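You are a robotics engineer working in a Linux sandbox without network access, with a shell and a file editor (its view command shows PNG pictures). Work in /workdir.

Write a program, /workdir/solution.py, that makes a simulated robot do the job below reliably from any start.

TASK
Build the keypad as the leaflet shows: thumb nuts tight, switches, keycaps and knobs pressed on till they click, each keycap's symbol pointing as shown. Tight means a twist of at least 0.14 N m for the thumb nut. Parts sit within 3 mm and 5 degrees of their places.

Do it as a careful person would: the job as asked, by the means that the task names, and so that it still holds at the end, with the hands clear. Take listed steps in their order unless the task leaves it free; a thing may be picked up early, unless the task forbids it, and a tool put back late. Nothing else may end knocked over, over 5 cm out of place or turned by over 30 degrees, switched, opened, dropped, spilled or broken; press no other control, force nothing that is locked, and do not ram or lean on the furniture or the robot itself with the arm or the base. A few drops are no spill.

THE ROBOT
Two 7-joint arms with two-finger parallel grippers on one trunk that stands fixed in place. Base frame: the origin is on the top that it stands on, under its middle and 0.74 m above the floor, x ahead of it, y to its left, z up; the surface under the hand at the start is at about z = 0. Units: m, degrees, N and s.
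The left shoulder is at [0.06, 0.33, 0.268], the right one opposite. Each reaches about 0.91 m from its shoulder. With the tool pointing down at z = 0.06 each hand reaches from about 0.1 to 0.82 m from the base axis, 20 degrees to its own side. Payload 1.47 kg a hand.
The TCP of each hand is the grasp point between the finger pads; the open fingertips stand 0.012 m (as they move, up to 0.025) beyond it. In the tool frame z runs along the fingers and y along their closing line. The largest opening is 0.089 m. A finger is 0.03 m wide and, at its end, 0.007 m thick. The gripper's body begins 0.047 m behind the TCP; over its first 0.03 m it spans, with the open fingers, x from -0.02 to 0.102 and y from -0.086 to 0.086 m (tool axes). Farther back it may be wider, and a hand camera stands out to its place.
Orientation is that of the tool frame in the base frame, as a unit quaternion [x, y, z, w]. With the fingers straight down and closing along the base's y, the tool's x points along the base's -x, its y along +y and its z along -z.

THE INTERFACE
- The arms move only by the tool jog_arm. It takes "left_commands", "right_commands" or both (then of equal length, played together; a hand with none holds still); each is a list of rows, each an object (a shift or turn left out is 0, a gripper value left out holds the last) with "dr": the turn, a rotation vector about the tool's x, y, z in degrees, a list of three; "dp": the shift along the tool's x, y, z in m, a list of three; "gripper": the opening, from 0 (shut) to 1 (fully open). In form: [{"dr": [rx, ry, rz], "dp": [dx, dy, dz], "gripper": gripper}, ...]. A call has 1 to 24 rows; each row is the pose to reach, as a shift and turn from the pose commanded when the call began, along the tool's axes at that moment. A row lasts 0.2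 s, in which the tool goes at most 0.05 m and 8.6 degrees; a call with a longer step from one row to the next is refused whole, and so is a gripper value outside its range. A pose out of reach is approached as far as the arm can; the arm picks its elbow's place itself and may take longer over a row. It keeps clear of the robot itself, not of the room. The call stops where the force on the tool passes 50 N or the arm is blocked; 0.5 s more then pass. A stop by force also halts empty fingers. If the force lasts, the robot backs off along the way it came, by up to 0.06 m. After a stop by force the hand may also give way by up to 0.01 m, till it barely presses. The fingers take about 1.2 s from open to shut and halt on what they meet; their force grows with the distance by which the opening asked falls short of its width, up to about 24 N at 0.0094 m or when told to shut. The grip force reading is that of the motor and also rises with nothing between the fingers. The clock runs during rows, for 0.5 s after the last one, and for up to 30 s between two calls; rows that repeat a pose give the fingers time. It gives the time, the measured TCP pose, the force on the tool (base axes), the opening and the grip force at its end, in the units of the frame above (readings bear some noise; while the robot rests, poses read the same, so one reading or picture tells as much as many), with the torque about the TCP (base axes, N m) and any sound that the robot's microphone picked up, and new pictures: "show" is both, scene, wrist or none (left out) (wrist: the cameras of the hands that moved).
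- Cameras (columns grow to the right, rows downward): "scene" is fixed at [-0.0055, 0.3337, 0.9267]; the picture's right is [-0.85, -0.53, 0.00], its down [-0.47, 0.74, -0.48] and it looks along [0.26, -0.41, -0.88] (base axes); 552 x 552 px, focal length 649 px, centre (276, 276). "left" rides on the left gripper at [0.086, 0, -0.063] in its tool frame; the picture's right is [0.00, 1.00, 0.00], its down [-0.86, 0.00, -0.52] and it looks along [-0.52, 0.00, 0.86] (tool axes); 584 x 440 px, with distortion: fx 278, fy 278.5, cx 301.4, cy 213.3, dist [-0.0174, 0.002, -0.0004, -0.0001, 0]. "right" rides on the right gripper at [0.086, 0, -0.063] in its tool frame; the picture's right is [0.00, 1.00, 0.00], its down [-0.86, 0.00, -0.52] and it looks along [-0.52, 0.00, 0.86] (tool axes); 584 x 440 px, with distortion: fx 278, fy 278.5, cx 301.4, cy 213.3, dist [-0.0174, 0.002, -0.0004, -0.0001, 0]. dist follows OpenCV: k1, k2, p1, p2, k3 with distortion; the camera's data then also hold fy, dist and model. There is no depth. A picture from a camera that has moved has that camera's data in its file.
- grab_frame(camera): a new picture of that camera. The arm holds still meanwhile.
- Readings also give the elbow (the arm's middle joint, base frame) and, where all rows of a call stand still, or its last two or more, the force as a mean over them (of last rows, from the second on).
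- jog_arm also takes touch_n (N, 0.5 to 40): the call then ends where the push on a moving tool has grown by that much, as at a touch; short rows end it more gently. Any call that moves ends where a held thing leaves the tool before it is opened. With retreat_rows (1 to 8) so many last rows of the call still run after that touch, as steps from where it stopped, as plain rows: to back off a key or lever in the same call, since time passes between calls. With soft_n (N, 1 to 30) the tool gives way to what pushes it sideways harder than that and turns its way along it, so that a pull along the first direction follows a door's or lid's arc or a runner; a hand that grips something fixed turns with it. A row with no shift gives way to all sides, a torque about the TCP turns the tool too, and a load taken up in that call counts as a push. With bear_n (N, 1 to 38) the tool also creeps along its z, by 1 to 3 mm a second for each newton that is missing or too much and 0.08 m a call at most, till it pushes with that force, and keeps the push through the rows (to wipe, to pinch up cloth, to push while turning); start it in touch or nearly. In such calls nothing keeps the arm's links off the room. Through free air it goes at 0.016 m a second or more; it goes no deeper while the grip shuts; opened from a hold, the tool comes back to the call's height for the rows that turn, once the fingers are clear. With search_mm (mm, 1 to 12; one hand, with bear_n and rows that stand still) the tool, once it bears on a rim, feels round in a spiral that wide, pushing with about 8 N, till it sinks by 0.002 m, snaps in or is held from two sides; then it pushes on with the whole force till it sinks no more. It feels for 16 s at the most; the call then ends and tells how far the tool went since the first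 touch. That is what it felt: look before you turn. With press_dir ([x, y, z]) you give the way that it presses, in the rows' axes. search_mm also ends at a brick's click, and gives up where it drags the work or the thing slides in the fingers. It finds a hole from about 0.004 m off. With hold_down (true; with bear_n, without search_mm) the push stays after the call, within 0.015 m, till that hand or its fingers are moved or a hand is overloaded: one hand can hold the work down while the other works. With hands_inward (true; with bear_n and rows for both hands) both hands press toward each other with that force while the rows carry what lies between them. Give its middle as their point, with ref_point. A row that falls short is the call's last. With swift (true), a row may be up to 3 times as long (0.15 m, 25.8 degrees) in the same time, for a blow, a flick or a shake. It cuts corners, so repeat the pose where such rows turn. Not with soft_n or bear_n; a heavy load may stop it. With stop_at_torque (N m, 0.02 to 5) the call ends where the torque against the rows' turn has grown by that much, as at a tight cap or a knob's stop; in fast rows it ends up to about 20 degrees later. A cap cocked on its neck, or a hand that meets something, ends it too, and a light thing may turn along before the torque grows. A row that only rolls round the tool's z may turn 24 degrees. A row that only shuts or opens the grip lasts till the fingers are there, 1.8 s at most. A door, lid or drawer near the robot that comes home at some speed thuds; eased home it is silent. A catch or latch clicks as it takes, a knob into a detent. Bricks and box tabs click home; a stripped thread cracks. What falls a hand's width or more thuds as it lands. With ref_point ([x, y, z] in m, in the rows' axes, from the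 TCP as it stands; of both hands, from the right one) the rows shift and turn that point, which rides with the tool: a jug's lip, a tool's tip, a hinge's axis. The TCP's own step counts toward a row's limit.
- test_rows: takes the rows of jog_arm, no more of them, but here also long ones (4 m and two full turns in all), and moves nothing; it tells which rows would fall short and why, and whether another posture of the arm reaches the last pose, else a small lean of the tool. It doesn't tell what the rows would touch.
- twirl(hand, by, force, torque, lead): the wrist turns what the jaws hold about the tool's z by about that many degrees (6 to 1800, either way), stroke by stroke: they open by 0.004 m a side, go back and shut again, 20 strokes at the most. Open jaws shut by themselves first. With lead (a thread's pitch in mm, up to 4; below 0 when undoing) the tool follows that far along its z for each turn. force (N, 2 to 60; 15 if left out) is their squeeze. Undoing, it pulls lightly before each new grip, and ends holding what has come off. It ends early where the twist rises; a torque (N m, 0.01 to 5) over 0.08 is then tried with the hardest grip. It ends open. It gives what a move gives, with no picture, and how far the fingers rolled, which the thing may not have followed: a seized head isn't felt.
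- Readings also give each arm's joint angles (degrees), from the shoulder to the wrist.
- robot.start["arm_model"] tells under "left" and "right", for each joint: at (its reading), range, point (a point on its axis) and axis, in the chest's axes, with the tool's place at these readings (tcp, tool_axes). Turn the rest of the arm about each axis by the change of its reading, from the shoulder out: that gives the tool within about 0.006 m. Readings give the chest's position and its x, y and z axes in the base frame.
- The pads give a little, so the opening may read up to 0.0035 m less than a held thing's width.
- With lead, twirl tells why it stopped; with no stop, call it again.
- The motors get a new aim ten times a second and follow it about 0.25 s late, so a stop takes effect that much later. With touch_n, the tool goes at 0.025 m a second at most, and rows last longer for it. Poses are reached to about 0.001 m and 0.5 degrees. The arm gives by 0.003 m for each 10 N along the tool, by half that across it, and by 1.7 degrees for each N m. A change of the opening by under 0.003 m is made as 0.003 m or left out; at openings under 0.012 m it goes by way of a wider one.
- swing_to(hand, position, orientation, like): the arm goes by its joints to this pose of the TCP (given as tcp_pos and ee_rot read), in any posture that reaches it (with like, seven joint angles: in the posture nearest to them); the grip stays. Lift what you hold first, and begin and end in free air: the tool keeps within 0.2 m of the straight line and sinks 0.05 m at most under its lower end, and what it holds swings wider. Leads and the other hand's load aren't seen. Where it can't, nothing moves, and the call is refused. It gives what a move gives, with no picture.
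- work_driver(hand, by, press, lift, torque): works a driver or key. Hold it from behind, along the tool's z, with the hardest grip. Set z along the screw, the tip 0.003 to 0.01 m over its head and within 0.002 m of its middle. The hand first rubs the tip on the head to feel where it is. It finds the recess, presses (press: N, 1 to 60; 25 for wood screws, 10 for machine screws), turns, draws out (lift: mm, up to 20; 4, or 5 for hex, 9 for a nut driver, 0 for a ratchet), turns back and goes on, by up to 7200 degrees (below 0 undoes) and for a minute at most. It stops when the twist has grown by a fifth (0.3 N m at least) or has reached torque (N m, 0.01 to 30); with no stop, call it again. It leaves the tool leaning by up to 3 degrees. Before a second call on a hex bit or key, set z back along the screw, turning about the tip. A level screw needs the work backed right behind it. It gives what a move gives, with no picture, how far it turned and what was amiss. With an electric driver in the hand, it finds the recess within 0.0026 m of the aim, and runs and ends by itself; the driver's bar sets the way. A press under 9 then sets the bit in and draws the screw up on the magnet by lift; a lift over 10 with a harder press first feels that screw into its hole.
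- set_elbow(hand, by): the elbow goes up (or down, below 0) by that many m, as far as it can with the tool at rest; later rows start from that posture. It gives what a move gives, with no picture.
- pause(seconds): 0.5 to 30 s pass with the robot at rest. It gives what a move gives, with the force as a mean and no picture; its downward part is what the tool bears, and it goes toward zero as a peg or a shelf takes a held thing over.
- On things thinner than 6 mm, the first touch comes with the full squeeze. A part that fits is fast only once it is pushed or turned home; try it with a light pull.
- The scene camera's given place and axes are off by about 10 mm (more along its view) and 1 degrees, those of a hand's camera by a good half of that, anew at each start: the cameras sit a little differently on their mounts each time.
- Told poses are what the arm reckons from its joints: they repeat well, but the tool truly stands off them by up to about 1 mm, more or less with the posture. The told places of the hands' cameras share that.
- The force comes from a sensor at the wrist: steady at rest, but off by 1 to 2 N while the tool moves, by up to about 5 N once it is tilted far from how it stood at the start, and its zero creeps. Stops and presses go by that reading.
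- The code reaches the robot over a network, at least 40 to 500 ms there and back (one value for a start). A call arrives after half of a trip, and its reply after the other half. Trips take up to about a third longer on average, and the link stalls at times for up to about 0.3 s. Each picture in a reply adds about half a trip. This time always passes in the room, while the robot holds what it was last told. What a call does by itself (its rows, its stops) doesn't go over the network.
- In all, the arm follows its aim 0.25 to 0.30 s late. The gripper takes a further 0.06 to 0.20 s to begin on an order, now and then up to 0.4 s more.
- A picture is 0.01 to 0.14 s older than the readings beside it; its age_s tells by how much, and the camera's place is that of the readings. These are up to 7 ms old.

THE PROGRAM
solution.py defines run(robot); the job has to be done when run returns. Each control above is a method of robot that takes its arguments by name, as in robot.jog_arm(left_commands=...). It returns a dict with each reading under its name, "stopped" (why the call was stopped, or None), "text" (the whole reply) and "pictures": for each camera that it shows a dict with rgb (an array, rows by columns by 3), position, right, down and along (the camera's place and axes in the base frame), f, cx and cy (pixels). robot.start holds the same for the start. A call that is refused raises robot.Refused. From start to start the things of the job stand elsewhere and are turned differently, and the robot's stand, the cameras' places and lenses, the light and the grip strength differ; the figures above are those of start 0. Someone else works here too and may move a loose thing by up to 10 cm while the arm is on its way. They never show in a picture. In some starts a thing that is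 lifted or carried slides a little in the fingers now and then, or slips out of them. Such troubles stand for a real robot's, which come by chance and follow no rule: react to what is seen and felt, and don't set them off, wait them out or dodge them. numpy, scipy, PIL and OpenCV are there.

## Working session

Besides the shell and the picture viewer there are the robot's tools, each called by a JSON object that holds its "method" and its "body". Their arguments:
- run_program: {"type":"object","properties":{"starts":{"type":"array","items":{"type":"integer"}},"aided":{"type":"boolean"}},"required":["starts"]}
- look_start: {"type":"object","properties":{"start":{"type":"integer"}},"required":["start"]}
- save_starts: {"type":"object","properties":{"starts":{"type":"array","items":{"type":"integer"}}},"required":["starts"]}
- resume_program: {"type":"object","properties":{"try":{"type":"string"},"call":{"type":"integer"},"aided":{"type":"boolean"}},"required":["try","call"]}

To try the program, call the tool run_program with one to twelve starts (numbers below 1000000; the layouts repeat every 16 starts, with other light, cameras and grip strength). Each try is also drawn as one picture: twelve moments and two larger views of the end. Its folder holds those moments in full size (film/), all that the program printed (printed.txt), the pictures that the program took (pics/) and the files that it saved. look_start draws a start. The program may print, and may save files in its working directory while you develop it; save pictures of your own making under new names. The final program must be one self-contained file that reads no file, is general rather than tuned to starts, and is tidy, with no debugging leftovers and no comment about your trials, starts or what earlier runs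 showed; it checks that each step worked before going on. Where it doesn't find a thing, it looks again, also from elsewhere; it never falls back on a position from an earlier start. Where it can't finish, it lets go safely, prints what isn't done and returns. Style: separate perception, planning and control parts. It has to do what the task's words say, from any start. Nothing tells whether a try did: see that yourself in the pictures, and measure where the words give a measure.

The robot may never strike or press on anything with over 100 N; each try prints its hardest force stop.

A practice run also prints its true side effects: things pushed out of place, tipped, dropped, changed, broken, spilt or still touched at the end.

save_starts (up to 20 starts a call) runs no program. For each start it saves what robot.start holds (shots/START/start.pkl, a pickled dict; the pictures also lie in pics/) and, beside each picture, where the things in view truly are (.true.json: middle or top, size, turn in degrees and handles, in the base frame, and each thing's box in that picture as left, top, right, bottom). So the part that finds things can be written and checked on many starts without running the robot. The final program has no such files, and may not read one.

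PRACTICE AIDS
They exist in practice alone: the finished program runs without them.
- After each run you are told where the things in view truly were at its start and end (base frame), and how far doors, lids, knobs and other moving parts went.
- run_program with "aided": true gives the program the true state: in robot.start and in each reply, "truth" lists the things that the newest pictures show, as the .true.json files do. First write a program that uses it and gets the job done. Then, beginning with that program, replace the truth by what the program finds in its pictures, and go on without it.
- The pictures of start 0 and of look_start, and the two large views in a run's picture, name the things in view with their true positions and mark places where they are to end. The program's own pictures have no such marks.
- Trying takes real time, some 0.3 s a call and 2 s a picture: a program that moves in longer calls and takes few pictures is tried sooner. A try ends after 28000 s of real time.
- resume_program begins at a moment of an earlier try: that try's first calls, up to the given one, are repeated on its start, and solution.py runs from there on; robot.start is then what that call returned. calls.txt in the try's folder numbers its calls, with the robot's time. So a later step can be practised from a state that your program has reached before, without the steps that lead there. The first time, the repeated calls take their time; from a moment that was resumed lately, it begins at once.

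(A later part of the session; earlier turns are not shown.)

```bash
cd /workdir && ls && wc -l src/*.py && cat src/a_geometry.py
```

```text
__pycache__
exp
pics
runs
shots
solution.py
src
start0
v
  192 src/a_geometry.py
  214 src/b_models.py
  259 src/c_views.py
  299 src/d_detection.py
  353 src/e_planning.py
  116 src/f_control.py
 1433 total
"""Builds the six-key shortcut keypad with a two-armed robot.

The file has five parts: geometry and part models, perception, planning,
control, and the job that ties them together. Lengths are in metres and angles
in degrees; part models are written in millimetres. Poses are 4 x 4 matrices.
"""

import functools
import itertools
import re
from dataclasses import dataclass, replace

import cv2
import numpy as np
from scipy.spatial.transform import Rotation

MM = 0.001
HANDS = ("left", "right")


# ==========================================================================
# Geometry
# ==========================================================================

def make_pose(rotation=np.eye(3), position=(0, 0, 0)):
    pose = np.eye(4)
    pose[:3, :3], pose[:3, 3] = rotation, position
    return pose


def shift(x=0.0, y=0.0, z=0.0):
    return make_pose(position=(x, y, z))


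def turn(axis, degrees):
    return make_pose(Rotation.from_euler(axis, degrees, degrees=True).as_matrix())


def flat_pose(x, y, z, yaw):
    return shift(x, y, z) @ turn("z", yaw)


def invert(pose):
    return make_pose(pose[:3, :3].T, -pose[:3, :3].T @ pose[:3, 3])


def transform(pose, points):
    return np.asarray(points) @ pose[:3, :3].T + pose[:3, 3]


def small_pose(vector):
    """The pose given by a shift and a rotation vector in radians."""
    return make_pose(Rotation.from_rotvec(vector[3:]).as_matrix(), vector[:3])


def rotation_vector(pose):
    return Rotation.from_matrix(pose[:3, :3]).as_rotvec(degrees=True)


def yaw_of(pose):
    return np.degrees(np.arctan2(pose[1, 0], pose[0, 0]))


def tilt_of(pose):
    return np.degrees(np.arccos(min(1.0, abs(pose[2, 2]))))


def wrap(angle, period=360.0):
    return (angle + period / 2) % period - period / 2


def gap(pose, other):
    """The horizontal distance between two poses."""
    return np.linalg.norm(pose[:2, 3] - other[:2, 3])


def unit(vectors):
    return vectors / np.maximum(np.linalg.norm(vectors, axis=-1, keepdims=True), 1e-12)


def rectangle(half_x, half_y, x=0.0, y=0.0):
    return np.array([(1, -1), (1, 1), (-1, 1), (-1, -1)]) * (half_x, half_y) + (x, y)


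def circle(radius, x=0.0, y=0.0, corners=24):
    angles = np.arange(corners) * 2 * np.pi / corners
    return radius * np.stack([np.cos(angles), np.sin(angles)], 1) + (x, y)


def cross(arm_x, half_y, half_x, arm_y):
    """The outline of two crossed bars, one along x and one along y."""
    half = [(arm_x, -half_y), (arm_x, half_y), (half_x, half_y), (half_x, arm_y),
            (-half_x, arm_y), (-half_x, half_y)]
    return np.concatenate([half, np.negative(half)])


def lift_ring(outline, z):
    return np.column_stack([outline, np.full(len(outline), z)]) * MM


class Solid:
    """A convex body between two outlines that run counter-clockwise."""

    def __init__(self, low, z_low, high, z_high):
        self.low, self.high = lift_ring(low, z_low), lift_ring(high, z_high)
        self.sides = unit(np.cross(np.roll(self.low, -1, 0) - self.low, self.high - self.low))
        self.normals = np.vstack([self.sides, (0, 0, -1), (0, 0, 1)])
        self.offsets = np.r_[np.sum(self.sides * self.low, 1), -z_low * MM, z_high * MM]
        self.corners = np.vstack([self.low, self.high])

    def depth(self, points):
        """How far the points lie inside (below 0: about how far outside)."""
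        return np.min(self.offsets - points @ self.normals.T, axis=-1)

    def hides(self, points, eye, margin):
        near = points @ self.normals.T - self.offsets - margin
        far = eye @ self.normals.T - self.offsets - margin
        crossing = near / np.where(near == far, 1e-12, near - far)
        enter = np.where(near > 0, np.where(far < 0, crossing, 2.0), 0.0).max(1)
        leave = np.where((far > 0) & (near <= 0), crossing, 1.0).min(1)
        return enter < leave


class Shape:
    """A part as solids and as sample points on the edges that a camera can see."""

    def __init__(self, spacing):
        self.spacing = spacing * MM
        self.solids = []
        self.edges = np.zeros((0, 16))

    def line(self, start, end, face_a, face_b, weight=1.0, outline_only=False, ridge=False):
        length = np.linalg.norm(end - start)
        count = max(1, int(length / self.spacing))
        along = (np.arange(count)[:, None] + 0.5) / count
        common = np.r_[(end - start) / length, face_a, face_b, length / count, weight,
                       outline_only, ridge]
        rows = np.hstack([start + along * (end - start), np.tile(common, (count, 1))])
        self.edges = np.vstack([self.edges, rows])

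    def mark(self, outline, z, up=1, **style):
        """An outline on a level face."""
        ring = lift_ring(outline, z)
        for start, end in zip(ring, np.roll(ring, -1, 0)):
            self.line(start, end, (0, 0, up), (0, 0, up), **style)

    def body(self, low, z_low, z_high, high=None, foot=0.5, top=1.0, sides=1.0):
        """A solid; foot, top and sides weigh its lower, upper and rising edges."""
        solid = Solid(low, z_low, low if high is None else high, z_high)
        self.solids.append(solid)
        count = len(low)
        for i, normal in enumerate(solid.sides):
            j = (i + 1) % count
            if foot:
                self.line(solid.low[i], solid.low[j], normal, (0, 0, -1), foot)
            if top:
                self.line(solid.high[i], solid.high[j], normal, (0, 0, 1), top)
            if sides:
                self.line(solid.low[j], solid.high[j], normal, solid.sides[j], sides,
                          outline_only=count > 4)

    def facing(self, eye):
        """The edge samples that the part itself doesn't hide from an eye in its frame."""
        rays = eye - self.edges[:, :3]
        sees_a = np.sum(rays * self.edges[:, 6:9], 1) > 0
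        sees_b = np.sum(rays * self.edges[:, 9:12], 1) > 0
        edges = self.edges[np.where(self.edges[:, 14] > 0, sees_a ^ sees_b, sees_a | sees_b)]
        for solid in self.solids:
            edges = edges[~solid.hides(edges[:, :3], eye, -0.05 * MM)]
        return edges

    def add(self, other, pose):
        """Takes in another shape that stands upright at a pose in this one's frame."""
        edges = other.edges.copy()
        edges[:, :3] = transform(pose, edges[:, :3])
        edges[:, 3:12] = (edges[:, 3:12].reshape(-1, 3, 3) @ pose[:3, :3].T).reshape(-1, 9)
        self.edges = np.vstack([self.edges, edges])
        for solid in other.solids:
            low, high = (transform(pose, ring) / MM for ring in (solid.low, solid.high))
            self.solids.append(Solid(low[:, :2], low[0, 2], high[:, :2], high[0, 2]))

    @property
    def corners(self):
        return np.vstack([solid.corners for solid in self.solids])

    @property
    def size(self):
        return np.ptp(self.corners, axis=0)

    @property
    def middle(self):
        return shift(z=self.size[2] / 2)
```

```bash
cd /workdir && cat src/b_models.py
```

```text
# ==========================================================================
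# Models of the parts and of the hand
# ==========================================================================
# Each part's frame lies under its middle. The keypad's x runs to the right
# (toward the knobs) and its y to the back (away from the orange stripe).

CASE_TOP, BOARD_TOP, PLATE_FOOT, PLATE_TOP = 20, 22, 24, 27
STUD_TOP, STEM_TOP, SHAFT_TOP = 35, 37, 39
STUDS = ((-84, 0), (84, 0))
SHAFTS = ((44, 16), (44, -16))
KEYS = tuple((x, y) for y in (18, -18) for x in (-52, -24, 4))

# The symbols, each drawn pointing as the leaflet's view from above shows it.
ARROW = np.array([(-4.5, -1.4), (0.2, -1.4), (0.2, -3.9), (5.2, 0), (0.2, 3.9), (0.2, 1.4),
                  (-4.5, 1.4)])
SYMBOLS = {
    "red": -ARROW,
    "green": ARROW,
    "yellow": np.array([(0, -4.8), (2.5, 0), (2.5, 4.5), (-2.5, 4.5), (-2.5, 0)]),
    "white": np.array([(-3.0, -4.2), (4.8, 0), (-3.0, 4.2)]),
    "blue": ARROW[:, ::-1] * (-1, 1),
    "purple": np.array([(-3.0, -4.9), (-0.9, -4.9), (-0.9, -0.4), (5.2, 2.1), (-3.0, 4.9)]),
}
CAP_COLOURS = tuple(SYMBOLS)


def case_shape():
    shape = Shape(2)
    shape.body(rectangle(98, 31), 0.5, CASE_TOP, foot=0.3, sides=0.5)
    shape.mark(cross(40.5, 13.5, 11.9, 25.9), CASE_TOP)
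    for x, y in STUDS:
        shape.body(circle(2.5, x, y, 16), CASE_TOP, 33.7, foot=0, top=0.3)
    return shape


def add_encoders(shape, z):
    for x, y in SHAFTS:
        shape.body(rectangle(5.5, 5.5, x, y), z + 2, z + 7.1, foot=0, top=0.5, sides=0)
        shape.body(circle(3, x, y, 16), z + 7.1, z + 18.2, foot=0, top=0.3, sides=0.5)


def board_shape():
    shape = Shape(2)
    shape.body(rectangle(94.9, 28.95), 0, 2, foot=0, sides=0, top=0.6)
    add_encoders(shape, 0)
    for x, y in KEYS:
        shape.mark(rectangle(7, 7, x, y), 2, ridge=True)
    for x, y in STUDS:
        shape.mark(circle(3, x, y, 12), 2)
    for x, y in itertools.product((-70, -10, 68), (-24, 24)):
        shape.mark(circle(2.5, x, y, 12), 4)
    shape.mark(rectangle(5.1, 5.1, 24, 0), 2.4)
    return shape


def plate_shape():
    shape = Shape(2)
    shape.body(rectangle(95.05, 29.05), 0, 3, foot=0, sides=0)
    for x, y in KEYS + SHAFTS:
        shape.mark(rectangle(7, 7, x, y), 3)
    for x, y in STUDS:
        shape.mark(circle(2.8, x, y, 12), 3)
    return shape


def weight_shape():
    shape = Shape(2)
    shape.body(rectangle(39.9, 12.95), 0.5, 8.3)
    return shape


def round_shape(profile, bore):
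    """A turned part, by its radii and heights from the foot up."""
    shape = Shape(1)
    for (r_low, z_low), (r_high, z_high) in zip(profile, profile[1:]):
        shape.body(circle(r_low), z_low, z_high, circle(r_high), foot=float(z_low == 0))
    shape.mark(circle(bore, corners=12), 0, up=-1)
    return shape


def switch_shape():
    shape = Shape(1)
    shape.body(rectangle(5.8, 5.8), 0, 1.6, rectangle(6.9, 6.9), top=0.3)
    shape.body(rectangle(6.9, 6.9), 1.6, 5, foot=0, top=0)
    shape.body(rectangle(7.8, 7.8), 5, 5.6, foot=0.3, top=0.3, sides=0)
    shape.body(rectangle(7.2, 7.2), 5.6, 11.1, rectangle(6.5, 6.5), foot=0)
    shape.body(circle(2, corners=4), 11.1, 15, foot=0, top=0, sides=0.5)
    shape.mark(cross(2, 0.7, 0.7, 2), 15)
    return shape


def cap_shape(symbol=None):
    shape = Shape(1)
    shape.body(rectangle(8.9, 8.9), 0.2, 4, top=0.1)
    shape.body(rectangle(8.9, 8.9), 4, 10.6, rectangle(7.55, 7.55), foot=0)
    shape.mark(rectangle(3.3, 3.3), 0.2, up=-1)
    if symbol is not None:
        shape.mark(symbol, 11)
    return shape


SHAPES = {"case": case_shape(), "board": board_shape(), "plate": plate_shape(),
          "weight": weight_shape(), "switch": switch_shape(), "cap": cap_shape(),
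          "nut": round_shape(((6.95, 0), (6.95, 2), (10.9, 3), (10.9, 12), (9.9, 13)), 3.4),
          "knob": round_shape(((9.9, 0), (9.9, 14), (8.9, 15)), 4.2)}
SHAPES.update({colour: cap_shape(symbol) for colour, symbol in SYMBOLS.items()})

LARGE = ("case", "weight", "board", "plate")
SMALL = ("nut", "switch", "knob") + CAP_COLOURS
ROUND = ("nut", "knob")
COUNTS = {kind: 1 for kind in LARGE + CAP_COLOURS} | {"nut": 2, "switch": 6, "knob": 2}
RESTING_TILTS = {"nut": (0, 35, 90, 180), "knob": (0, 35, 90, 180),
                 "switch": (0, 30, 74, 102, 144), "cap": (0, 30, 90, 102, 180)}


@dataclass(frozen=True)
class Site:
    """A part's place on the keypad; rim is the height where its foot would meet a rim."""
    kind: str
    x: float
    y: float
    z: float
    rim: float

    @property
    def seat(self):
        return shift(self.x * MM, self.y * MM, self.z * MM)


WEIGHT_SITE = Site("weight", 0, 0, 10.5, CASE_TOP)
BOARD_SITE = Site("board", 0, 0, CASE_TOP, STUD_TOP)
PLATE_SITE = Site("plate", 0, 0, PLATE_FOOT, SHAFT_TOP)
NUT_SITES = [Site("nut", x, y, PLATE_TOP, STUD_TOP) for x, y in STUDS]
CLICK_SITES = ([Site("switch", x, y, BOARD_TOP, PLATE_TOP) for x, y in KEYS]
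               + [Site(colour, x, y, 33.5, STEM_TOP) for colour, (x, y) in zip(CAP_COLOURS, KEYS)]
               + [Site("knob", x, y, 29.5, SHAFT_TOP) for x, y in SHAFTS])

# Where the fingers close on a large part: x, y, height of the tips, yaw, width, a cost, and
# whether the part can be fitted in that grip. On a small part: height of the tips, width.
LARGE_HOLDS = {
    "case": [(x, 0, 5, yaw, 62, abs(x) / 25, False) for x in (0, 25, -25) for yaw in (0, 180)],
    "weight": [(x, 0, 4, yaw, 26, abs(x) / 25, abs(x) < 20)
               for x in (0, 15, -15, 30, -30) for yaw in (0, 180)],
    "board": [(44, 0, 8, yaw, 38, 0, yaw == 0) for yaw in (0, 180)]
    + [(x, y, 8.5, yaw, 6, 1.5, False) for x, y in SHAFTS for yaw in (90, 270)],
    "plate": [(x, 0, -1.5, yaw, 58, abs(x) / 25, True) for x in (0, 20, -20) for yaw in (0, 180)],
}
SMALL_HOLDS = {"nut": (3.5, 21.8), "knob": (4, 19.8), "switch": (6.5, 14.2), "cap": (2, 17.8)}

# Colours against the grey mat: log(red / green), log(blue / green), log(brightness).
BRASS, BLACK = (0.29, -1.0, -0.1), (0.04, -0.02, -0.65)
TINTS = {"mat": (0, 0, 0), "wood": (0.2, -0.49, 0), "case": (-0.17, 0.29, -0.46),
         "board": (-0.7, -0.49, -0.42), "plate": (0.04, -0.07, 0.32), "weight": BRASS,
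         "nut": BRASS, "switch": BLACK, "knob": BLACK, "red": (1.05, -0.11, -0.25),
         "green": (-0.78, -0.63, -0.25), "yellow": (0.17, -1.25, 0.05),
         "white": (0.03, -0.05, 0.6), "blue": (-0.4, 0.68, -0.05), "purple": (0.48, 0.74, 0)}

FULL_OPENING = 0.089
CAMERA_MOUNT = make_pose(
    np.array([(0, 1, 0), (-0.8559, 0, -0.5171), (-0.5171, 0, 0.8559)]).T, (0.086, 0, -0.063))


def tip_reach(opening):
    """How far the fingertips stand beyond the TCP; they swing on links of 55 mm."""
    return -0.0298 + np.sqrt(0.055 ** 2 - (opening / 2 - 0.009) ** 2)


def finger_solids(opening):
    """The fingers and their links in the tool frame."""
    tip, pad = tip_reach(opening) / MM, opening / 2 / MM
    solids = []
    for side in (1, -1):
        solids.append(Solid(rectangle(16, 7, 0, side * (pad + 7)), tip - 42,
                            rectangle(16, 4, 0, side * (pad + 4)), tip - 1.5))
        solids.append(Solid(rectangle(19, 28, 0, side * (pad + 28)), tip - 80,
                            rectangle(19, 9, 0, side * (pad + 11)), tip - 37))
    return solids


@functools.lru_cache(maxsize=None)
def hand_points(opening):
    """Points all over the hand, close together at the fingertips, in the tool frame."""
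    def slab(z, xs, ys):
        return np.array([(x, side * y, z) for x in xs for y in ys for side in (1, -1)])

    tip, pad = tip_reach(opening) / MM, opening / 2 / MM
    across = np.linspace(-15, 15, 9)
    slabs = [slab(tip - back, across, np.linspace(pad, pad + thick, 3))
             for back, thick in ((0, 7), (7, 8), (16, 9), (28, 12))]
    slabs.append(slab(tip - 45, across[::4], np.linspace(pad, pad + 26, 3)))
    for z in (-47, -77):
        slabs.append(slab(z, (-20, 0, 20), np.linspace(0, max(pad + 42, 52), 5)))
        slabs.append(slab(z, np.linspace(40, 102, 5), (8, 26, 45)))
    for z, radius in ((-100, 42), (-150, 42), (-200, 55), (-270, 55)):
        slabs.append(np.column_stack([circle(radius, corners=12), np.full(12, z)]))
    return np.vstack(slabs) * MM


def finger_outline():
    """The outline of the open fingers as the hand's camera sees it, in the tool frame."""
    lines = np.array([
        [(-14.07, 44.32, 6.19), (-14.23, 44.39, -23.51)],
        [(10.45, 44.24, 10.18), (-7.90, 44.28, 10.20)],
        [(15.72, 52.35, 9.57), (15.35, 47.96, 10.17)],
        [(16.72, 50.86, -2.56), (16.75, 50.80, 8.03)],
        [(8.49, 58.06, -27.43), (9.02, 57.54, -6.60)],
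        [(14.13, 57.16, -28.97), (14.28, 53.45, -28.15)]]) * MM
    shape = Shape(1)
    for start, end in lines:
        shape.line(start, end, (0, 0, -1), (0, 0, -1))
        shape.line(end * (1, -1, 1), start * (1, -1, 1), (0, 0, -1), (0, 0, -1))
    return shape
```

```bash
cd /workdir && cat src/c_views.py
```

```text
# ==========================================================================
# Perception: pictures, and fitting models to their edges
# ==========================================================================

def sample(image, pixels, interpolation=cv2.INTER_LINEAR):
    """The image's values at pixels of any array shape."""
    flat = pixels.reshape(-1, 2).astype(np.float32)
    padded = np.resize(flat, (-(-len(flat) // 1024) * 1024, 2)) if len(flat) else np.zeros((1024, 2))
    values = cv2.remap(image, padded.reshape(-1, 1024, 2).astype(np.float32), None, interpolation)
    return values.reshape(len(padded), -1)[:len(flat)].reshape(pixels.shape[:-1] + image.shape[2:])


def gradients(image, blur):
    smooth = cv2.GaussianBlur(image, (0, 0), blur)
    return cv2.Scharr(smooth, -1, 1, 0, scale=1 / 32), cv2.Scharr(smooth, -1, 0, 1, scale=1 / 32)


def direction_field(gx, gy, floor):
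    """Edge directions as doubled-angle vectors whose length saturates at 1."""
    xx, yy, xy = (np.mean(a * b, axis=2) for a, b in ((gx, gx), (gy, gy), (gx, gy)))
    return np.dstack([xx - yy, 2 * xy]) / (xx + yy + floor ** 2)[..., None]


class Lens:
    """What is known of one hand's camera."""

    def __init__(self):
        self.mount = CAMERA_MOUNT.copy()
        self.grey = np.array([0.0, 0.0, np.log(100)])


class View:
    """One picture of a hand's camera, with the pose of the tool that took it."""

    EDGE_FLOOR = 2.5

    def __init__(self, picture, lens, tool, opening):
        self.picture, self.lens, self.tool, self.opening = picture, lens, tool, opening
        self.rgb = picture["rgb"].astype(np.float32)
        self.size = np.array(self.rgb.shape[1::-1])
        self.focal = np.array([picture["f"], picture.get("fy", picture["f"])])
        self.centre = np.array([picture["cx"], picture["cy"]])
        self.distortion = np.array(picture.get("dist", np.zeros(5)), float)
        self.lifted = 255 * (self.rgb / 255) ** 0.8
        self.gx, self.gy = gradients(self.lifted, 0.6)
        self.blockers = [(solid, tool) for solid in finger_solids(opening)]
        self.fields, self.tints = {}, None

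    @property
    def camera(self):
        return self.tool @ self.lens.mount

    @property
    def eye(self):
        return self.camera[:3, 3]

    def to_pixels(self, local):
        """Pixels of points that are given in the camera's frame."""
        x, y = (local[..., i] / np.maximum(local[..., 2], 1e-4) for i in (0, 1))
        k1, k2, p1, p2, k3 = self.distortion[:5]
        r2 = np.minimum(x * x + y * y, 4.0)
        radial = 1 + r2 * (k1 + r2 * (k2 + r2 * k3))
        inside = r2 < 4.0
        bent = np.stack([x * radial + inside * (2 * p1 * x * y + p2 * (r2 + 2 * x * x)),
                         y * radial + inside * (p1 * (r2 + 2 * y * y) + 2 * p2 * x * y)], -1)
        return bent * self.focal + self.centre

    def project(self, points):
        return self.to_pixels(transform(invert(self.camera), points))

    def rays(self, pixels):
        matrix = np.array([(self.focal[0], 0, self.centre[0]), (0, self.focal[1], self.centre[1]),
                           (0, 0, 1)])
        flat = cv2.undistortPoints(np.reshape(pixels, (-1, 1, 2)).astype(float), matrix,
                                   self.distortion)[:, 0]
        return unit(np.column_stack([flat, np.ones(len(flat))]) @ self.camera[:3, :3].T)

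    def hide_behind(self, shape, pose):
        self.blockers += [(solid, pose) for solid in shape.solids]

    def sees(self, points, blockers=(), margin=0.8 * MM):
        """Which points lie in the picture and aren't hidden."""
        pixels = self.project(points)
        seen = np.all((pixels > 4) & (pixels < self.size - 5), axis=1)
        for solid, pose in itertools.chain(self.blockers, blockers):
            back = invert(pose)
            seen[seen] = ~solid.hides(transform(back, points[seen]), transform(back, self.eye),
                                      margin)
        return seen

    def clear_pixels(self, blockers=()):
        """A mask of the pixels that neither the hand nor the blockers cover."""
        mask = np.zeros(self.rgb.shape[:2], np.float32)
        mask[3:-30, 3:-3] = 1
        for solid, pose in itertools.chain(self.blockers, blockers):
            local = transform(invert(self.camera) @ pose, solid.corners)
            if local[:, 2].min() > 5 * MM:
                cv2.fillConvexPoly(mask, cv2.convexHull(self.to_pixels(local).astype(np.int32)), 0)
        return cv2.erode(mask, np.ones((3, 3)))

    def edge_field(self, blur):
        if blur not in self.fields:
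            field = direction_field(self.gx, self.gy, self.EDGE_FLOOR)
            self.fields[blur] = cv2.GaussianBlur(field, (0, 0), blur)
        return self.fields[blur]


class Outline:
    """The edges of a shape at a pose, as one view should show them."""

    def __init__(self, view, shape, pose, blockers=()):
        edges = shape.facing(transform(invert(pose), view.eye))
        edges = edges[view.sees(transform(pose, edges[:, :3]), blockers)]
        self.view, self.local = view, edges[:, :3]
        self.points = transform(pose, self.local)
        self.pixels = view.project(self.points)
        step = view.project(self.points + 1e-4 * edges[:, 3:6] @ pose[:3, :3].T) - self.pixels
        self.tangents = unit(step)
        self.normals = self.tangents[:, ::-1] * (1, -1)
        length = np.linalg.norm(step, axis=1) * edges[:, 12] / 1e-4
        self.weights = edges[:, 13] * np.minimum(length / 2, 1)
        self.ridge = edges[:, 15] > 0

    def measure(self, reach):
        """The way from each sample to the picture's nearest edge, and that edge's clarity."""
        steps = np.arange(-reach - 1.5, reach + 1.6, 0.5)
        line = self.pixels[:, None] + steps[None, :, None] * self.normals[:, None]
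        pixels = np.stack([line + side * self.tangents[:, None] for side in (-0.7, 0.7)])
        gx, gy = (sample(g, pixels, cv2.INTER_CUBIC).mean(0) for g in (self.view.gx, self.view.gy))
        across = gx * self.normals[:, None, :1] + gy * self.normals[:, None, 1:]
        along = gx * self.tangents[:, None, :1] + gy * self.tangents[:, None, 1:]
        light = across.mean(2)
        strength = np.where(self.ridge[:, None], np.maximum(light[:, :-4] - light[:, 4:], 0),
                            np.sqrt(np.mean(across ** 2, 2))[:, 2:-2])
        steps = steps[2:-2]
        inner = strength[:, 1:-1]
        peaks = (inner >= strength[:, :-2]) & (inner > strength[:, 2:])
        merit = peaks * inner * np.exp(-0.5 * (steps[1:-1] / (0.6 * reach)) ** 2)
        rows, best = np.arange(len(merit)), merit.argmax(1) + 1
        before, peak, after = (strength[rows, best + i] for i in (-1, 0, 1))
        bend = np.minimum(before - 2 * peak + after, -1e-6)
        offsets = steps[best] + 0.25 * np.clip((before - after) / bend, -1, 1)
        askew = np.mean(along[rows, best + 2] ** 2, 1)
        clarity = (merit.max(1) > 0) * peak ** 2 / (peak ** 2 + 2 * askew + View.EDGE_FLOOR ** 2)
        return offsets, clarity

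    def pull(self, reach):
        """Each sample's way to its edge, and its weight in a robust fit."""
        offsets, clarity = self.measure(reach)
        return offsets, self.weights * clarity / (1 + (offsets / (0.3 * reach)) ** 2)

    def slopes(self, pivot):
        """How each sample moves along its normal as the shape shifts or turns about pivot."""
        local = transform(invert(self.view.camera), self.points)
        flat = self.normals * self.view.focal
        slope = np.column_stack([flat, -np.sum(flat * local[:, :2], 1) / local[:, 2]])
        slope = slope / local[:, 2:] @ self.view.camera[:3, :3].T
        return np.hstack([slope, np.cross(self.points - pivot, slope)])


def play(xy=20.0, z=0.0, tilt=0.0, yaw=20.0):
    """How far a fit may stray from its first guess: millimetres and degrees."""
    return np.maximum(np.r_[xy * MM, xy * MM, z * MM, np.radians([tilt, tilt, yaw])], 1e-7)


def nudge(pose, vector):
    """A pose shifted, and turned about its own origin, along the axes of the room."""
    return make_pose(small_pose(vector)[:3, :3] @ pose[:3, :3], pose[:3, 3] + vector[:3])


def refine(shape, pose, views, freedom, reaches=(4, 3, 2, 1.5, 1.5), blockers=(), guess=None):
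    """Moves the pose till the shape's edges lie on those in the views."""
    guess = pose if guess is None else guess
    prior = 0.3 / freedom ** 2
    for reach in reaches:
        strayed = np.r_[pose[:3, 3] - guess[:3, 3],
                        np.radians(rotation_vector(pose @ invert(guess)))]
        normal, pull = np.diag(prior), -prior * strayed
        for view in views:
            outline = Outline(view, shape, pose, blockers)
            offsets, weights = outline.pull(reach)
            slopes = outline.slopes(pose[:3, 3])
            normal = normal + slopes.T @ (slopes * weights[:, None])
            pull = pull + slopes.T @ (weights * offsets)
        pose = nudge(pose, np.linalg.solve(normal, pull))
    return pose


def support(shape, pose, views, blockers=(), slack=0.9, least=8.0):
    """The share of the shape's visible edges that the views bear out."""
    found = total = 0.0
    for view in views:
        outline = Outline(view, shape, pose, blockers)
        offsets, clarity = outline.measure(slack + 0.6)
        found += np.sum(outline.weights * clarity * (np.abs(offsets) < slack))
        total += np.sum(outline.weights)
    return found / max(total, least)


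def search(shape, pose, views, moves, blur=1.0, blockers=(), keep=1):
    """The best of the poses that the moves (shifts in the room) lead to, with their scores."""
    scores, total = np.zeros(len(moves)), 1e-6
    for view in views:
        outline = Outline(view, shape, pose, blockers)
        used = np.flatnonzero(~outline.ridge)
        used = used[::max(1, len(used) // 120)]
        nx, ny = outline.normals[used].T
        wanted = np.stack([nx * nx - ny * ny, 2 * nx * ny], 1) * outline.weights[used, None]
        pixels = view.project(outline.points[used] + moves[:, None])
        scores += np.sum(sample(view.edge_field(blur), pixels) * wanted, axis=(1, 2))
        total += outline.weights[used].sum()
    return [(scores[i] / total, shift(*moves[i]) @ pose) for i in np.argsort(-scores)[:keep]]


def grid(reach, step, z_reach=0.0):
    """Shifts on a grid, for search(); in millimetres."""
    flat = np.arange(-(reach // step), reach // step + 1) * step
    rising = np.arange(-(z_reach // step), z_reach // step + 1) * step
    return np.array(list(itertools.product(flat, flat, rising))) * MM


def calibrate_on_fingers(views):
    """Finds how a camera sits on its hand from where its pictures show the open fingers."""
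    lens = views[0].lens
    lens.mount = CAMERA_MOUNT
    picture = dict(views[0].picture, rgb=np.mean([view.rgb for view in views], 0))
    mean = View(picture, lens, np.eye(4), FULL_OPENING)
    mean.blockers = []
    shape, moves = finger_outline(), grid(20, 2, 20)
    outline = Outline(mean, shape, np.eye(4))
    pixels = mean.project(outline.points[::2] + moves[:, None])
    gx, gy = (sample(g.mean(2), pixels) for g in gradients(mean.lifted, 2.5))
    outward = -gx * outline.normals[::2, 0] - gy * outline.normals[::2, 1]
    pose = shift(*moves[np.argmax(np.tanh(outward / 6).sum(1))])
    pose = refine(shape, pose, [mean], play(20, 20, 1, 1), (6, 5, 4, 3, 2, 1.5, 1.5, 1.5))
    quality = support(shape, pose, [mean])
    lens.mount = invert(pose) @ CAMERA_MOUNT
    return quality


def calibrate_on_parts(views, fits):
    """Turns a camera's mount about the TCP till its views agree on the fits (shape, pose)."""
    lens, poses = views[0].lens, [pose for _, pose in fits]
    freedom = np.concatenate([play(0, 0, 0.3, 0.3)] + [play(5, 5, 1, 2)] * len(fits))
    for reach in (6, 5, 4, 3, 2, 1.5, 1.5):
        normal, pull = np.diag(0.3 / freedom ** 2), np.zeros(len(freedom))
        for view, i in itertools.product(views, range(len(fits))):
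            outline = Outline(view, fits[i][0], poses[i])
            offsets, weights = outline.pull(reach)
            slopes = np.zeros((len(offsets), len(freedom)))
            slopes[:, 3:6] = -outline.slopes(view.tool[:3, 3])[:, 3:] @ view.tool[:3, :3]
            slopes[:, 6 * i + 6:6 * i + 12] = outline.slopes(poses[i][:3, 3])
            normal += slopes.T @ (slopes * weights[:, None])
            pull += slopes.T @ (weights * offsets)
        steps = np.linalg.solve(normal, pull).reshape(-1, 6)
        lens.mount = small_pose(steps[0]) @ lens.mount
        poses = [nudge(pose, step) for pose, step in zip(poses, steps[1:])]
```

```bash
cd /workdir && cat src/d_detection.py
```

```text
# ==========================================================================
# Perception: finding the parts on the table
# ==========================================================================

CELL = 0.0015
MAP_X, MAP_Y = np.arange(-0.12, 0.62, CELL), np.arange(-0.55, 0.55, CELL)
MAP_POINTS = np.stack(np.meshgrid(MAP_X, MAP_Y), -1)
MAP_SIZE = MAP_POINTS.shape[:2]


def to_cells(points):
    return (points[..., :2] - MAP_POINTS[0, 0]) / CELL


def to_tints(rgb):
    logs = np.log(rgb + 3)
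    return np.stack([logs[..., 0] - logs[..., 1], logs[..., 2] - logs[..., 1], logs.mean(-1)], -1)


def likeness(tints, name):
    """From 0 to 1, how much the tints are like the colour of that name."""
    tint = np.float32(TINTS[name])
    vivid = np.hypot(*tint[:2])
    spread = np.float32([0.08 + 0.12 * vivid, 0.08 + 0.14 * vivid, min(0.17 + vivid, 0.5)])
    offset = tints - tint
    if vivid < 0.1:
        offset[..., 2] *= np.where(offset[..., 2] * tint[2] > 0, 0.3, 1)
    return np.exp(-0.5 * np.sum((offset / spread) ** 2, -1))


def find_grey(views):
    """The mat's tint in one camera: the commonest nearly neutral colour ahead of the robot."""
    points = np.array(list(itertools.product(np.arange(0.1, 0.42, 0.008),
                                             np.arange(-0.3, 0.3, 0.008), [0])))
    tints = np.vstack([to_tints(sample(view.rgb, view.project(points[view.sees(points)])))
                       for view in views])
    grey = np.zeros(3)
    for radius in (0.25, 0.18, 0.12, 0.08, 0.08):
        grey = np.median(tints[np.linalg.norm(tints[:, :2] - grey[:2], axis=1) < radius], 0)
    return grey


def tint_picture(view):
    """A picture's tints against the mat, with its exposure levelled by the bare table."""
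    if view.tints is None:
        tints = to_tints(cv2.GaussianBlur(view.rgb, (0, 0), 0.8)) - np.float32(view.lens.grey)
        few = tints[::6, ::6][view.clear_pixels()[::6, ::6] > 0]
        table = np.maximum(*(likeness(few * (1, 1, 0.25), name) for name in ("mat", "wood"))) > 0.5
        tints[..., 2] -= np.median(few[table, 2]) if table.sum() > 300 else 0
        view.tints = tints
    return view.tints


def fuse(views, z, blockers, measure):
    """Lays the views on the map at a height; gives the mean of a measure and where it is known.

    The measure takes a view and the pixel of each cell, and returns a stack of maps.
    """
    points = np.dstack([MAP_POINTS[::4, ::4], np.full(MAP_POINTS[::4, ::4].shape[:2], z)])
    coarse = np.float32(to_cells(MAP_POINTS) / 4)
    total, mean = np.zeros(MAP_SIZE, np.float32), 0
    for view in views:
        steepness = (view.eye[2] - z) / np.linalg.norm(points - view.eye, axis=-1)
        layers = np.dstack([view.project(points), np.where(steepness > 0.5, steepness ** 3, 0)])
        layers = cv2.remap(np.float32(layers), coarse, None, cv2.INTER_LINEAR, None,
                           cv2.BORDER_REPLICATE)
        pixels = np.ascontiguousarray(layers[..., :2])
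        weight = layers[..., 2] * cv2.remap(view.clear_pixels(blockers), pixels, None,
                                            cv2.INTER_NEAREST)
        mean, total = mean + weight[..., None] * measure(view, pixels), total + weight
    return mean / (total[..., None] + 0.05), total > 0


def colour_measure(*names):
    def measure(view, pixels):
        tints = tint_picture(view)[::2, ::2]
        return np.dstack([cv2.remap(likeness(tints, name), pixels / 2, None, cv2.INTER_LINEAR)
                          for name in names])
    return measure


def edge_measure(view, pixels):
    flat = cv2.remap(view.lifted, pixels, None, cv2.INTER_LINEAR)
    return direction_field(*gradients(flat, 0.5), 2 * View.EDGE_FLOOR)


def kernel_offsets(reach):
    count = int(reach / CELL) + 1
    return np.stack(np.mgrid[-count:count + 1, -count:count + 1][::-1], -1) * CELL


def correlate(image, kernel):
    return cv2.filter2D(np.ascontiguousarray(image), -1, kernel, borderType=cv2.BORDER_CONSTANT)


def patch_score(colour_map, size, yaw):
    """How well the colour fills a rectangle at each cell, and stays out of its border."""
    offsets = kernel_offsets(np.hypot(*size[:2]) / 2 + 0.012) @ turn("z", yaw)[:2, :2]
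    outside = np.max(np.abs(offsets) - np.array(size[:2]) / 2, -1)
    inner, border = outside < -1.5 * MM, (outside > 3 * MM) & (outside < 9 * MM)
    return correlate(colour_map, inner / inner.sum() - 1.2 * border / border.sum())


def rim_score(edge_map, radius, yaw):
    """How well edges run round each cell in a circle (yaw None) or a square."""
    offsets = kernel_offsets(1.5 * radius + 0.003)
    angle, distance = np.arctan2(offsets[..., 1], offsets[..., 0]), np.linalg.norm(offsets, axis=-1)
    normal = angle if yaw is None else angle - wrap(angle - np.radians(yaw), np.pi / 2)
    near = np.exp(-0.5 * ((distance * np.cos(angle - normal) - radius) / MM) ** 2)
    halves = []
    for start in np.radians(range(0, 360, 90)) + np.radians(yaw or 0):
        half = near * (np.cos(angle - start) > 0)
        halves.append(correlate(edge_map[..., 0], half * np.cos(2 * normal) / half.sum())
                      + correlate(edge_map[..., 1], half * np.sin(2 * normal) / half.sum()))
    return np.min(halves, 0)


def peaks(scores, spacing, count, least):
    """The highest, well parted cells of a stack of maps, as (score, x, y, index of the map)."""
    best, found = np.max(scores, 0), []
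    while len(found) < count and best.max() > least:
        row, column = np.unravel_index(best.argmax(), best.shape)
        index = np.argmax([score[row, column] for score in scores])
        found.append((best[row, column], MAP_X[column], MAP_Y[row], index))
        cv2.circle(best, (int(column), int(row)), int(spacing / CELL), 0, -1)
    return found


def best_views(views, shape, pose, count):
    """The views that show the most of a shape, and the largest."""
    corners = transform(pose, shape.corners[::3])
    merits = [view.sees(corners).mean() ** 2 / np.linalg.norm(view.eye - pose[:3, 3]) ** 2
              for view in views]
    return [views[i] for i in np.argsort(merits)[::-1][:count] if merits[i] > 0.15 * max(merits)]


def silhouette(view, name):
    """A view that shows nothing but where one colour lies."""
    mask = 255 * np.minimum(3 * likeness(tint_picture(view), name), 1)
    return View(dict(view.picture, rgb=mask[..., None].repeat(3, 2)), view.lens, view.tool,
                view.opening)


def stripe_side(pose, views):
    """The case's pose, turned so that the orange stripe is on its front."""
    def redness(side):
        points = transform(side, np.array(list(itertools.product(
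            np.arange(-60, 61, 8), [-31], np.arange(3, 18, 1.0)))) * MM)
        values = []
        for view in views:
            if transform(invert(side), view.eye)[1] < -0.06 and view.sees(points).mean() > 0.5:
                tints = sample(tint_picture(view), view.project(points)).reshape(-1, 15, 3)
                values.append(np.median(tints[..., 0], 0).max() - TINTS["case"][0])
        return max(values, default=0.3)
    return max((pose, pose @ turn("z", 180)), key=redness)


def find_large(kind, views, blockers=()):
    """The best match for a large part, lying flat or not, as (support, pose)."""
    shape, fits, yaws = SHAPES[kind], [(0.0, None)], np.arange(0, 180, 5)
    slab = Shape(4)
    slab.body(rectangle(*shape.size[:2] / 2 / MM), 0, 2, foot=0, sides=0)
    colour_map = fuse(views, 0.014, blockers, colour_measure(kind))[0][..., 0]
    scores = [patch_score(colour_map, shape.size, yaw) for yaw in yaws]
    for _, x, y, index in peaks(scores, 0.4 * shape.size[0], 3, 0.1):
        flat = flat_pose(x, y, 0, yaws[index])
        near = best_views(views, shape, flat, 6)
        guesses = [(flat, play(z=0.3), 0.08)]
        if kind != "case":
            raised = refine(slab, flat @ shift(z=0.012), [silhouette(view, kind) for view in near],
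                            play(z=20, tilt=20), (14, 12, 10, 8, 6, 4, 3), blockers)
            raised = raised @ shift(z=0.002 - shape.solids[0].high[0, 2])
            guesses += [(flat_pose(*raised[:3, 3], yaw_of(raised)), play(z=5), 0.05),
                        (raised, play(z=5, tilt=5), 0)]
        for (pose, freedom, bonus), flip in itertools.product(guesses, (0, 180)):
            pose = refine(shape, pose @ turn("z", flip), near, freedom, (6, 5, 4, 3, 2, 1.5, 1.5),
                          blockers)
            fits.append((support(shape, pose, near, blockers) * (1 + bonus), pose))
        if max(fit[0] for fit in fits) > 0.65:
            break
    return max(fits, key=lambda fit: fit[0])


def fit_upright(kind, guess, views, reach, blockers=()):
    """Fits a small part that stands upright within reach (mm) of a guess: (support, pose)."""
    shape = SHAPES["cap" if kind in CAP_COLOURS else kind]
    guesses = [search(shape, guess @ turn("z", yaw), views, grid(reach, 1), 1.0, blockers)[0]
               for yaw in ([0] if kind in ROUND else range(-45, 45, 15))]
    pose = refine(shape, max(guesses, key=lambda guess: guess[0])[1], views,
                  play(5, 1, 0, 0 if kind in ROUND else 20), (2, 1.5, 1.5), blockers)
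    turned = [pose @ turn("z", yaw) for yaw in (range(0, 360, 90) if kind in CAP_COLOURS else [0])]
    return max(((support(SHAPES[kind], pose, views, blockers), pose) for pose in turned),
               key=lambda fit: fit[0])


def rim_scores(edge_map):
    """For each kind of small part, its rim's score maps and the yaws that they stand for."""
    yaws = range(0, 90, 15)
    caps = [rim_score(edge_map, 0.008, yaw) for yaw in yaws], yaws
    return {"nut": ([rim_score(edge_map, 0.0106, None)], [0]),
            "knob": ([rim_score(edge_map, 0.0097, None)], [0]),
            "switch": ([rim_score(edge_map, 0.007, yaw) for yaw in yaws], yaws),
            **{colour: caps for colour in CAP_COLOURS}}


def find_small(views, blockers):
    """The small parts that stand upright on the table, as (kind, pose)."""
    colours = fuse(views, 0.010, blockers, colour_measure(*SMALL))[0]
    rims = rim_scores(fuse(views, 0.0115, blockers, edge_measure)[0])
    fits = []
    for layer, kind in enumerate(SMALL):
        colour = np.sqrt(cv2.GaussianBlur(colours[..., layer], (0, 0), 2.5))
        scores, yaws = rims[kind]
        for score, x, y, index in peaks([rim * colour for rim in scores], 0.012,
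                                        2 + 2 * COUNTS[kind], 0.06):
            guess = flat_pose(x, y, 0, yaws[index])
            near = best_views(views, SHAPES[kind], guess, 4)
            quality, pose = fit_upright(kind, guess, near, 2, blockers)
            if quality > 0.42:
                fits.append((quality ** 2 * np.sqrt(score), kind, pose))
    found = []
    for _, kind, pose in sorted(fits, key=lambda fit: -fit[0]):
        room = sum(other == kind for other, _ in found) < COUNTS[kind]
        if room and all(gap(pose, other) > 0.013 for _, other in found):
            found.append((kind, pose))
    return found


def fit_tumbled(kind, middle, views, reach, blockers=()):
    """Fits a small part that lies any way up with its middle near a point: (support, pose)."""
    shape = SHAPES["cap" if kind in CAP_COLOURS else kind]
    guesses = []
    for tilt in RESTING_TILTS.get(kind, RESTING_TILTS["cap"]):
        level = tilt in (0, 180)
        for yaw in range(0, 360 if not level else 1 if kind in ROUND else 90, 15):
            pose = flat_pose(*middle, yaw) @ turn("x", tilt) @ invert(shape.middle)
            guesses += search(shape, pose, views, grid(reach, reach / 3, reach), 1.5, blockers)
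    fits = []
    for _, pose in sorted(guesses, key=lambda guess: -guess[0])[:12]:
        pose = refine(shape, pose, views, play(5, 5, 10, 15), (4, 3, 2, 1.5, 1.5), blockers)
        fits.append((support(shape, pose, views, blockers), pose))
    return max(fits, key=lambda fit: fit[0])


def find_fallen(kind, views, blockers, avoid):
    """Places where a small part may lie in any way and on anything, the likeliest first."""
    fits = []
    for z in (0.009, 0.022, 0.035, 0.046):
        colour = fuse(views, z, blockers if z < 0.02 else (), colour_measure(kind))[0][..., 0]
        rims = rim_scores(fuse(views, z + 0.003, (), edge_measure)[0])
        rim = np.max([score for name in ("nut", "knob", "switch") for score in rims[name][0]], 0)
        score = patch_score(colour, (0.016, 0.016), 0) * np.maximum(rim, 0)
        for point in avoid:
            score[np.linalg.norm(MAP_POINTS - point[:2], axis=-1) < 0.012] = 0
        fits += [(merit, np.array([x, y, z])) for merit, x, y, _ in peaks([score], 0.02, 5, 0.01)]
    found = []
    for _, middle in sorted(fits, key=lambda fit: -fit[0])[:8]:
        near = best_views(views, SHAPES[kind], shift(*middle), 3)
        found.append(fit_tumbled(kind, middle, near, 4.5, blockers))
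    return sorted(found, key=lambda fit: -fit[0])


def table_measure(view, pixels):
    """Where a view shows the mat or bare wood, and where the mat alone."""
    tints, wood = tint_picture(view), np.float32(TINTS["wood"][:2])
    woodiness = np.clip(tints[..., :2] @ wood / (wood @ wood), 0, 1.15)
    table = ((np.linalg.norm(tints[..., :2] - woodiness[..., None] * wood, axis=-1) < 0.12)
             & (tints[..., 2] > -0.6) & (tints[..., 2] < 0.25 + 0.5 * woodiness))
    printed = cv2.morphologyEx(tints[..., 2], cv2.MORPH_BLACKHAT, np.ones((9, 9))) > 0.18
    table &= (cv2.dilate(np.uint8(printed), np.ones((13, 13))) == 0) | (woodiness > 0.6)
    return cv2.remap(np.float32(np.dstack([table, table & (woodiness < 0.25)])), pixels, None,
                     cv2.INTER_LINEAR)


def disc(diameter):
    return cv2.getStructuringElement(cv2.MORPH_ELLIPSE, (int(diameter / CELL) | 1,) * 2)


def footprint(solid, pose):
    return cv2.convexHull(np.int32(np.round(to_cells(transform(pose, solid.corners)))))


def find_clutter(views, blockers):
    """A map of how high unknown things may stand: no steeper than a heap on what they cover."""
    shares = fuse(views, 0, blockers, table_measure)[0]
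    mat = cv2.morphologyEx(np.uint8(shares[..., 1] > 0.5), cv2.MORPH_OPEN, disc(0.012))
    on_mat = cv2.morphologyEx(mat, cv2.MORPH_CLOSE, disc(0.04)) > 0
    covered = np.zeros(MAP_SIZE, np.uint8)
    for solid, pose in blockers:
        cv2.fillConvexPoly(covered, footprint(solid, pose), 1)
    bare = (np.where(on_mat, shares[..., 1], shares[..., 0]) > 0.55) | cv2.dilate(covered, disc(0.025))
    bare = cv2.morphologyEx(bare, cv2.MORPH_CLOSE, disc(0.008))
    bare = cv2.morphologyEx(bare, cv2.MORPH_OPEN, disc(0.02))
    _, labels, sizes, _ = cv2.connectedComponentsWithStats(bare)
    clutter = np.uint8(labels != 1 + sizes[1:, cv2.CC_STAT_AREA].argmax())
    depth = cv2.distanceTransform(clutter, cv2.DIST_L2, 5) * CELL
    return clutter * np.minimum(0.008 + 1.8 * depth, 0.25)
```

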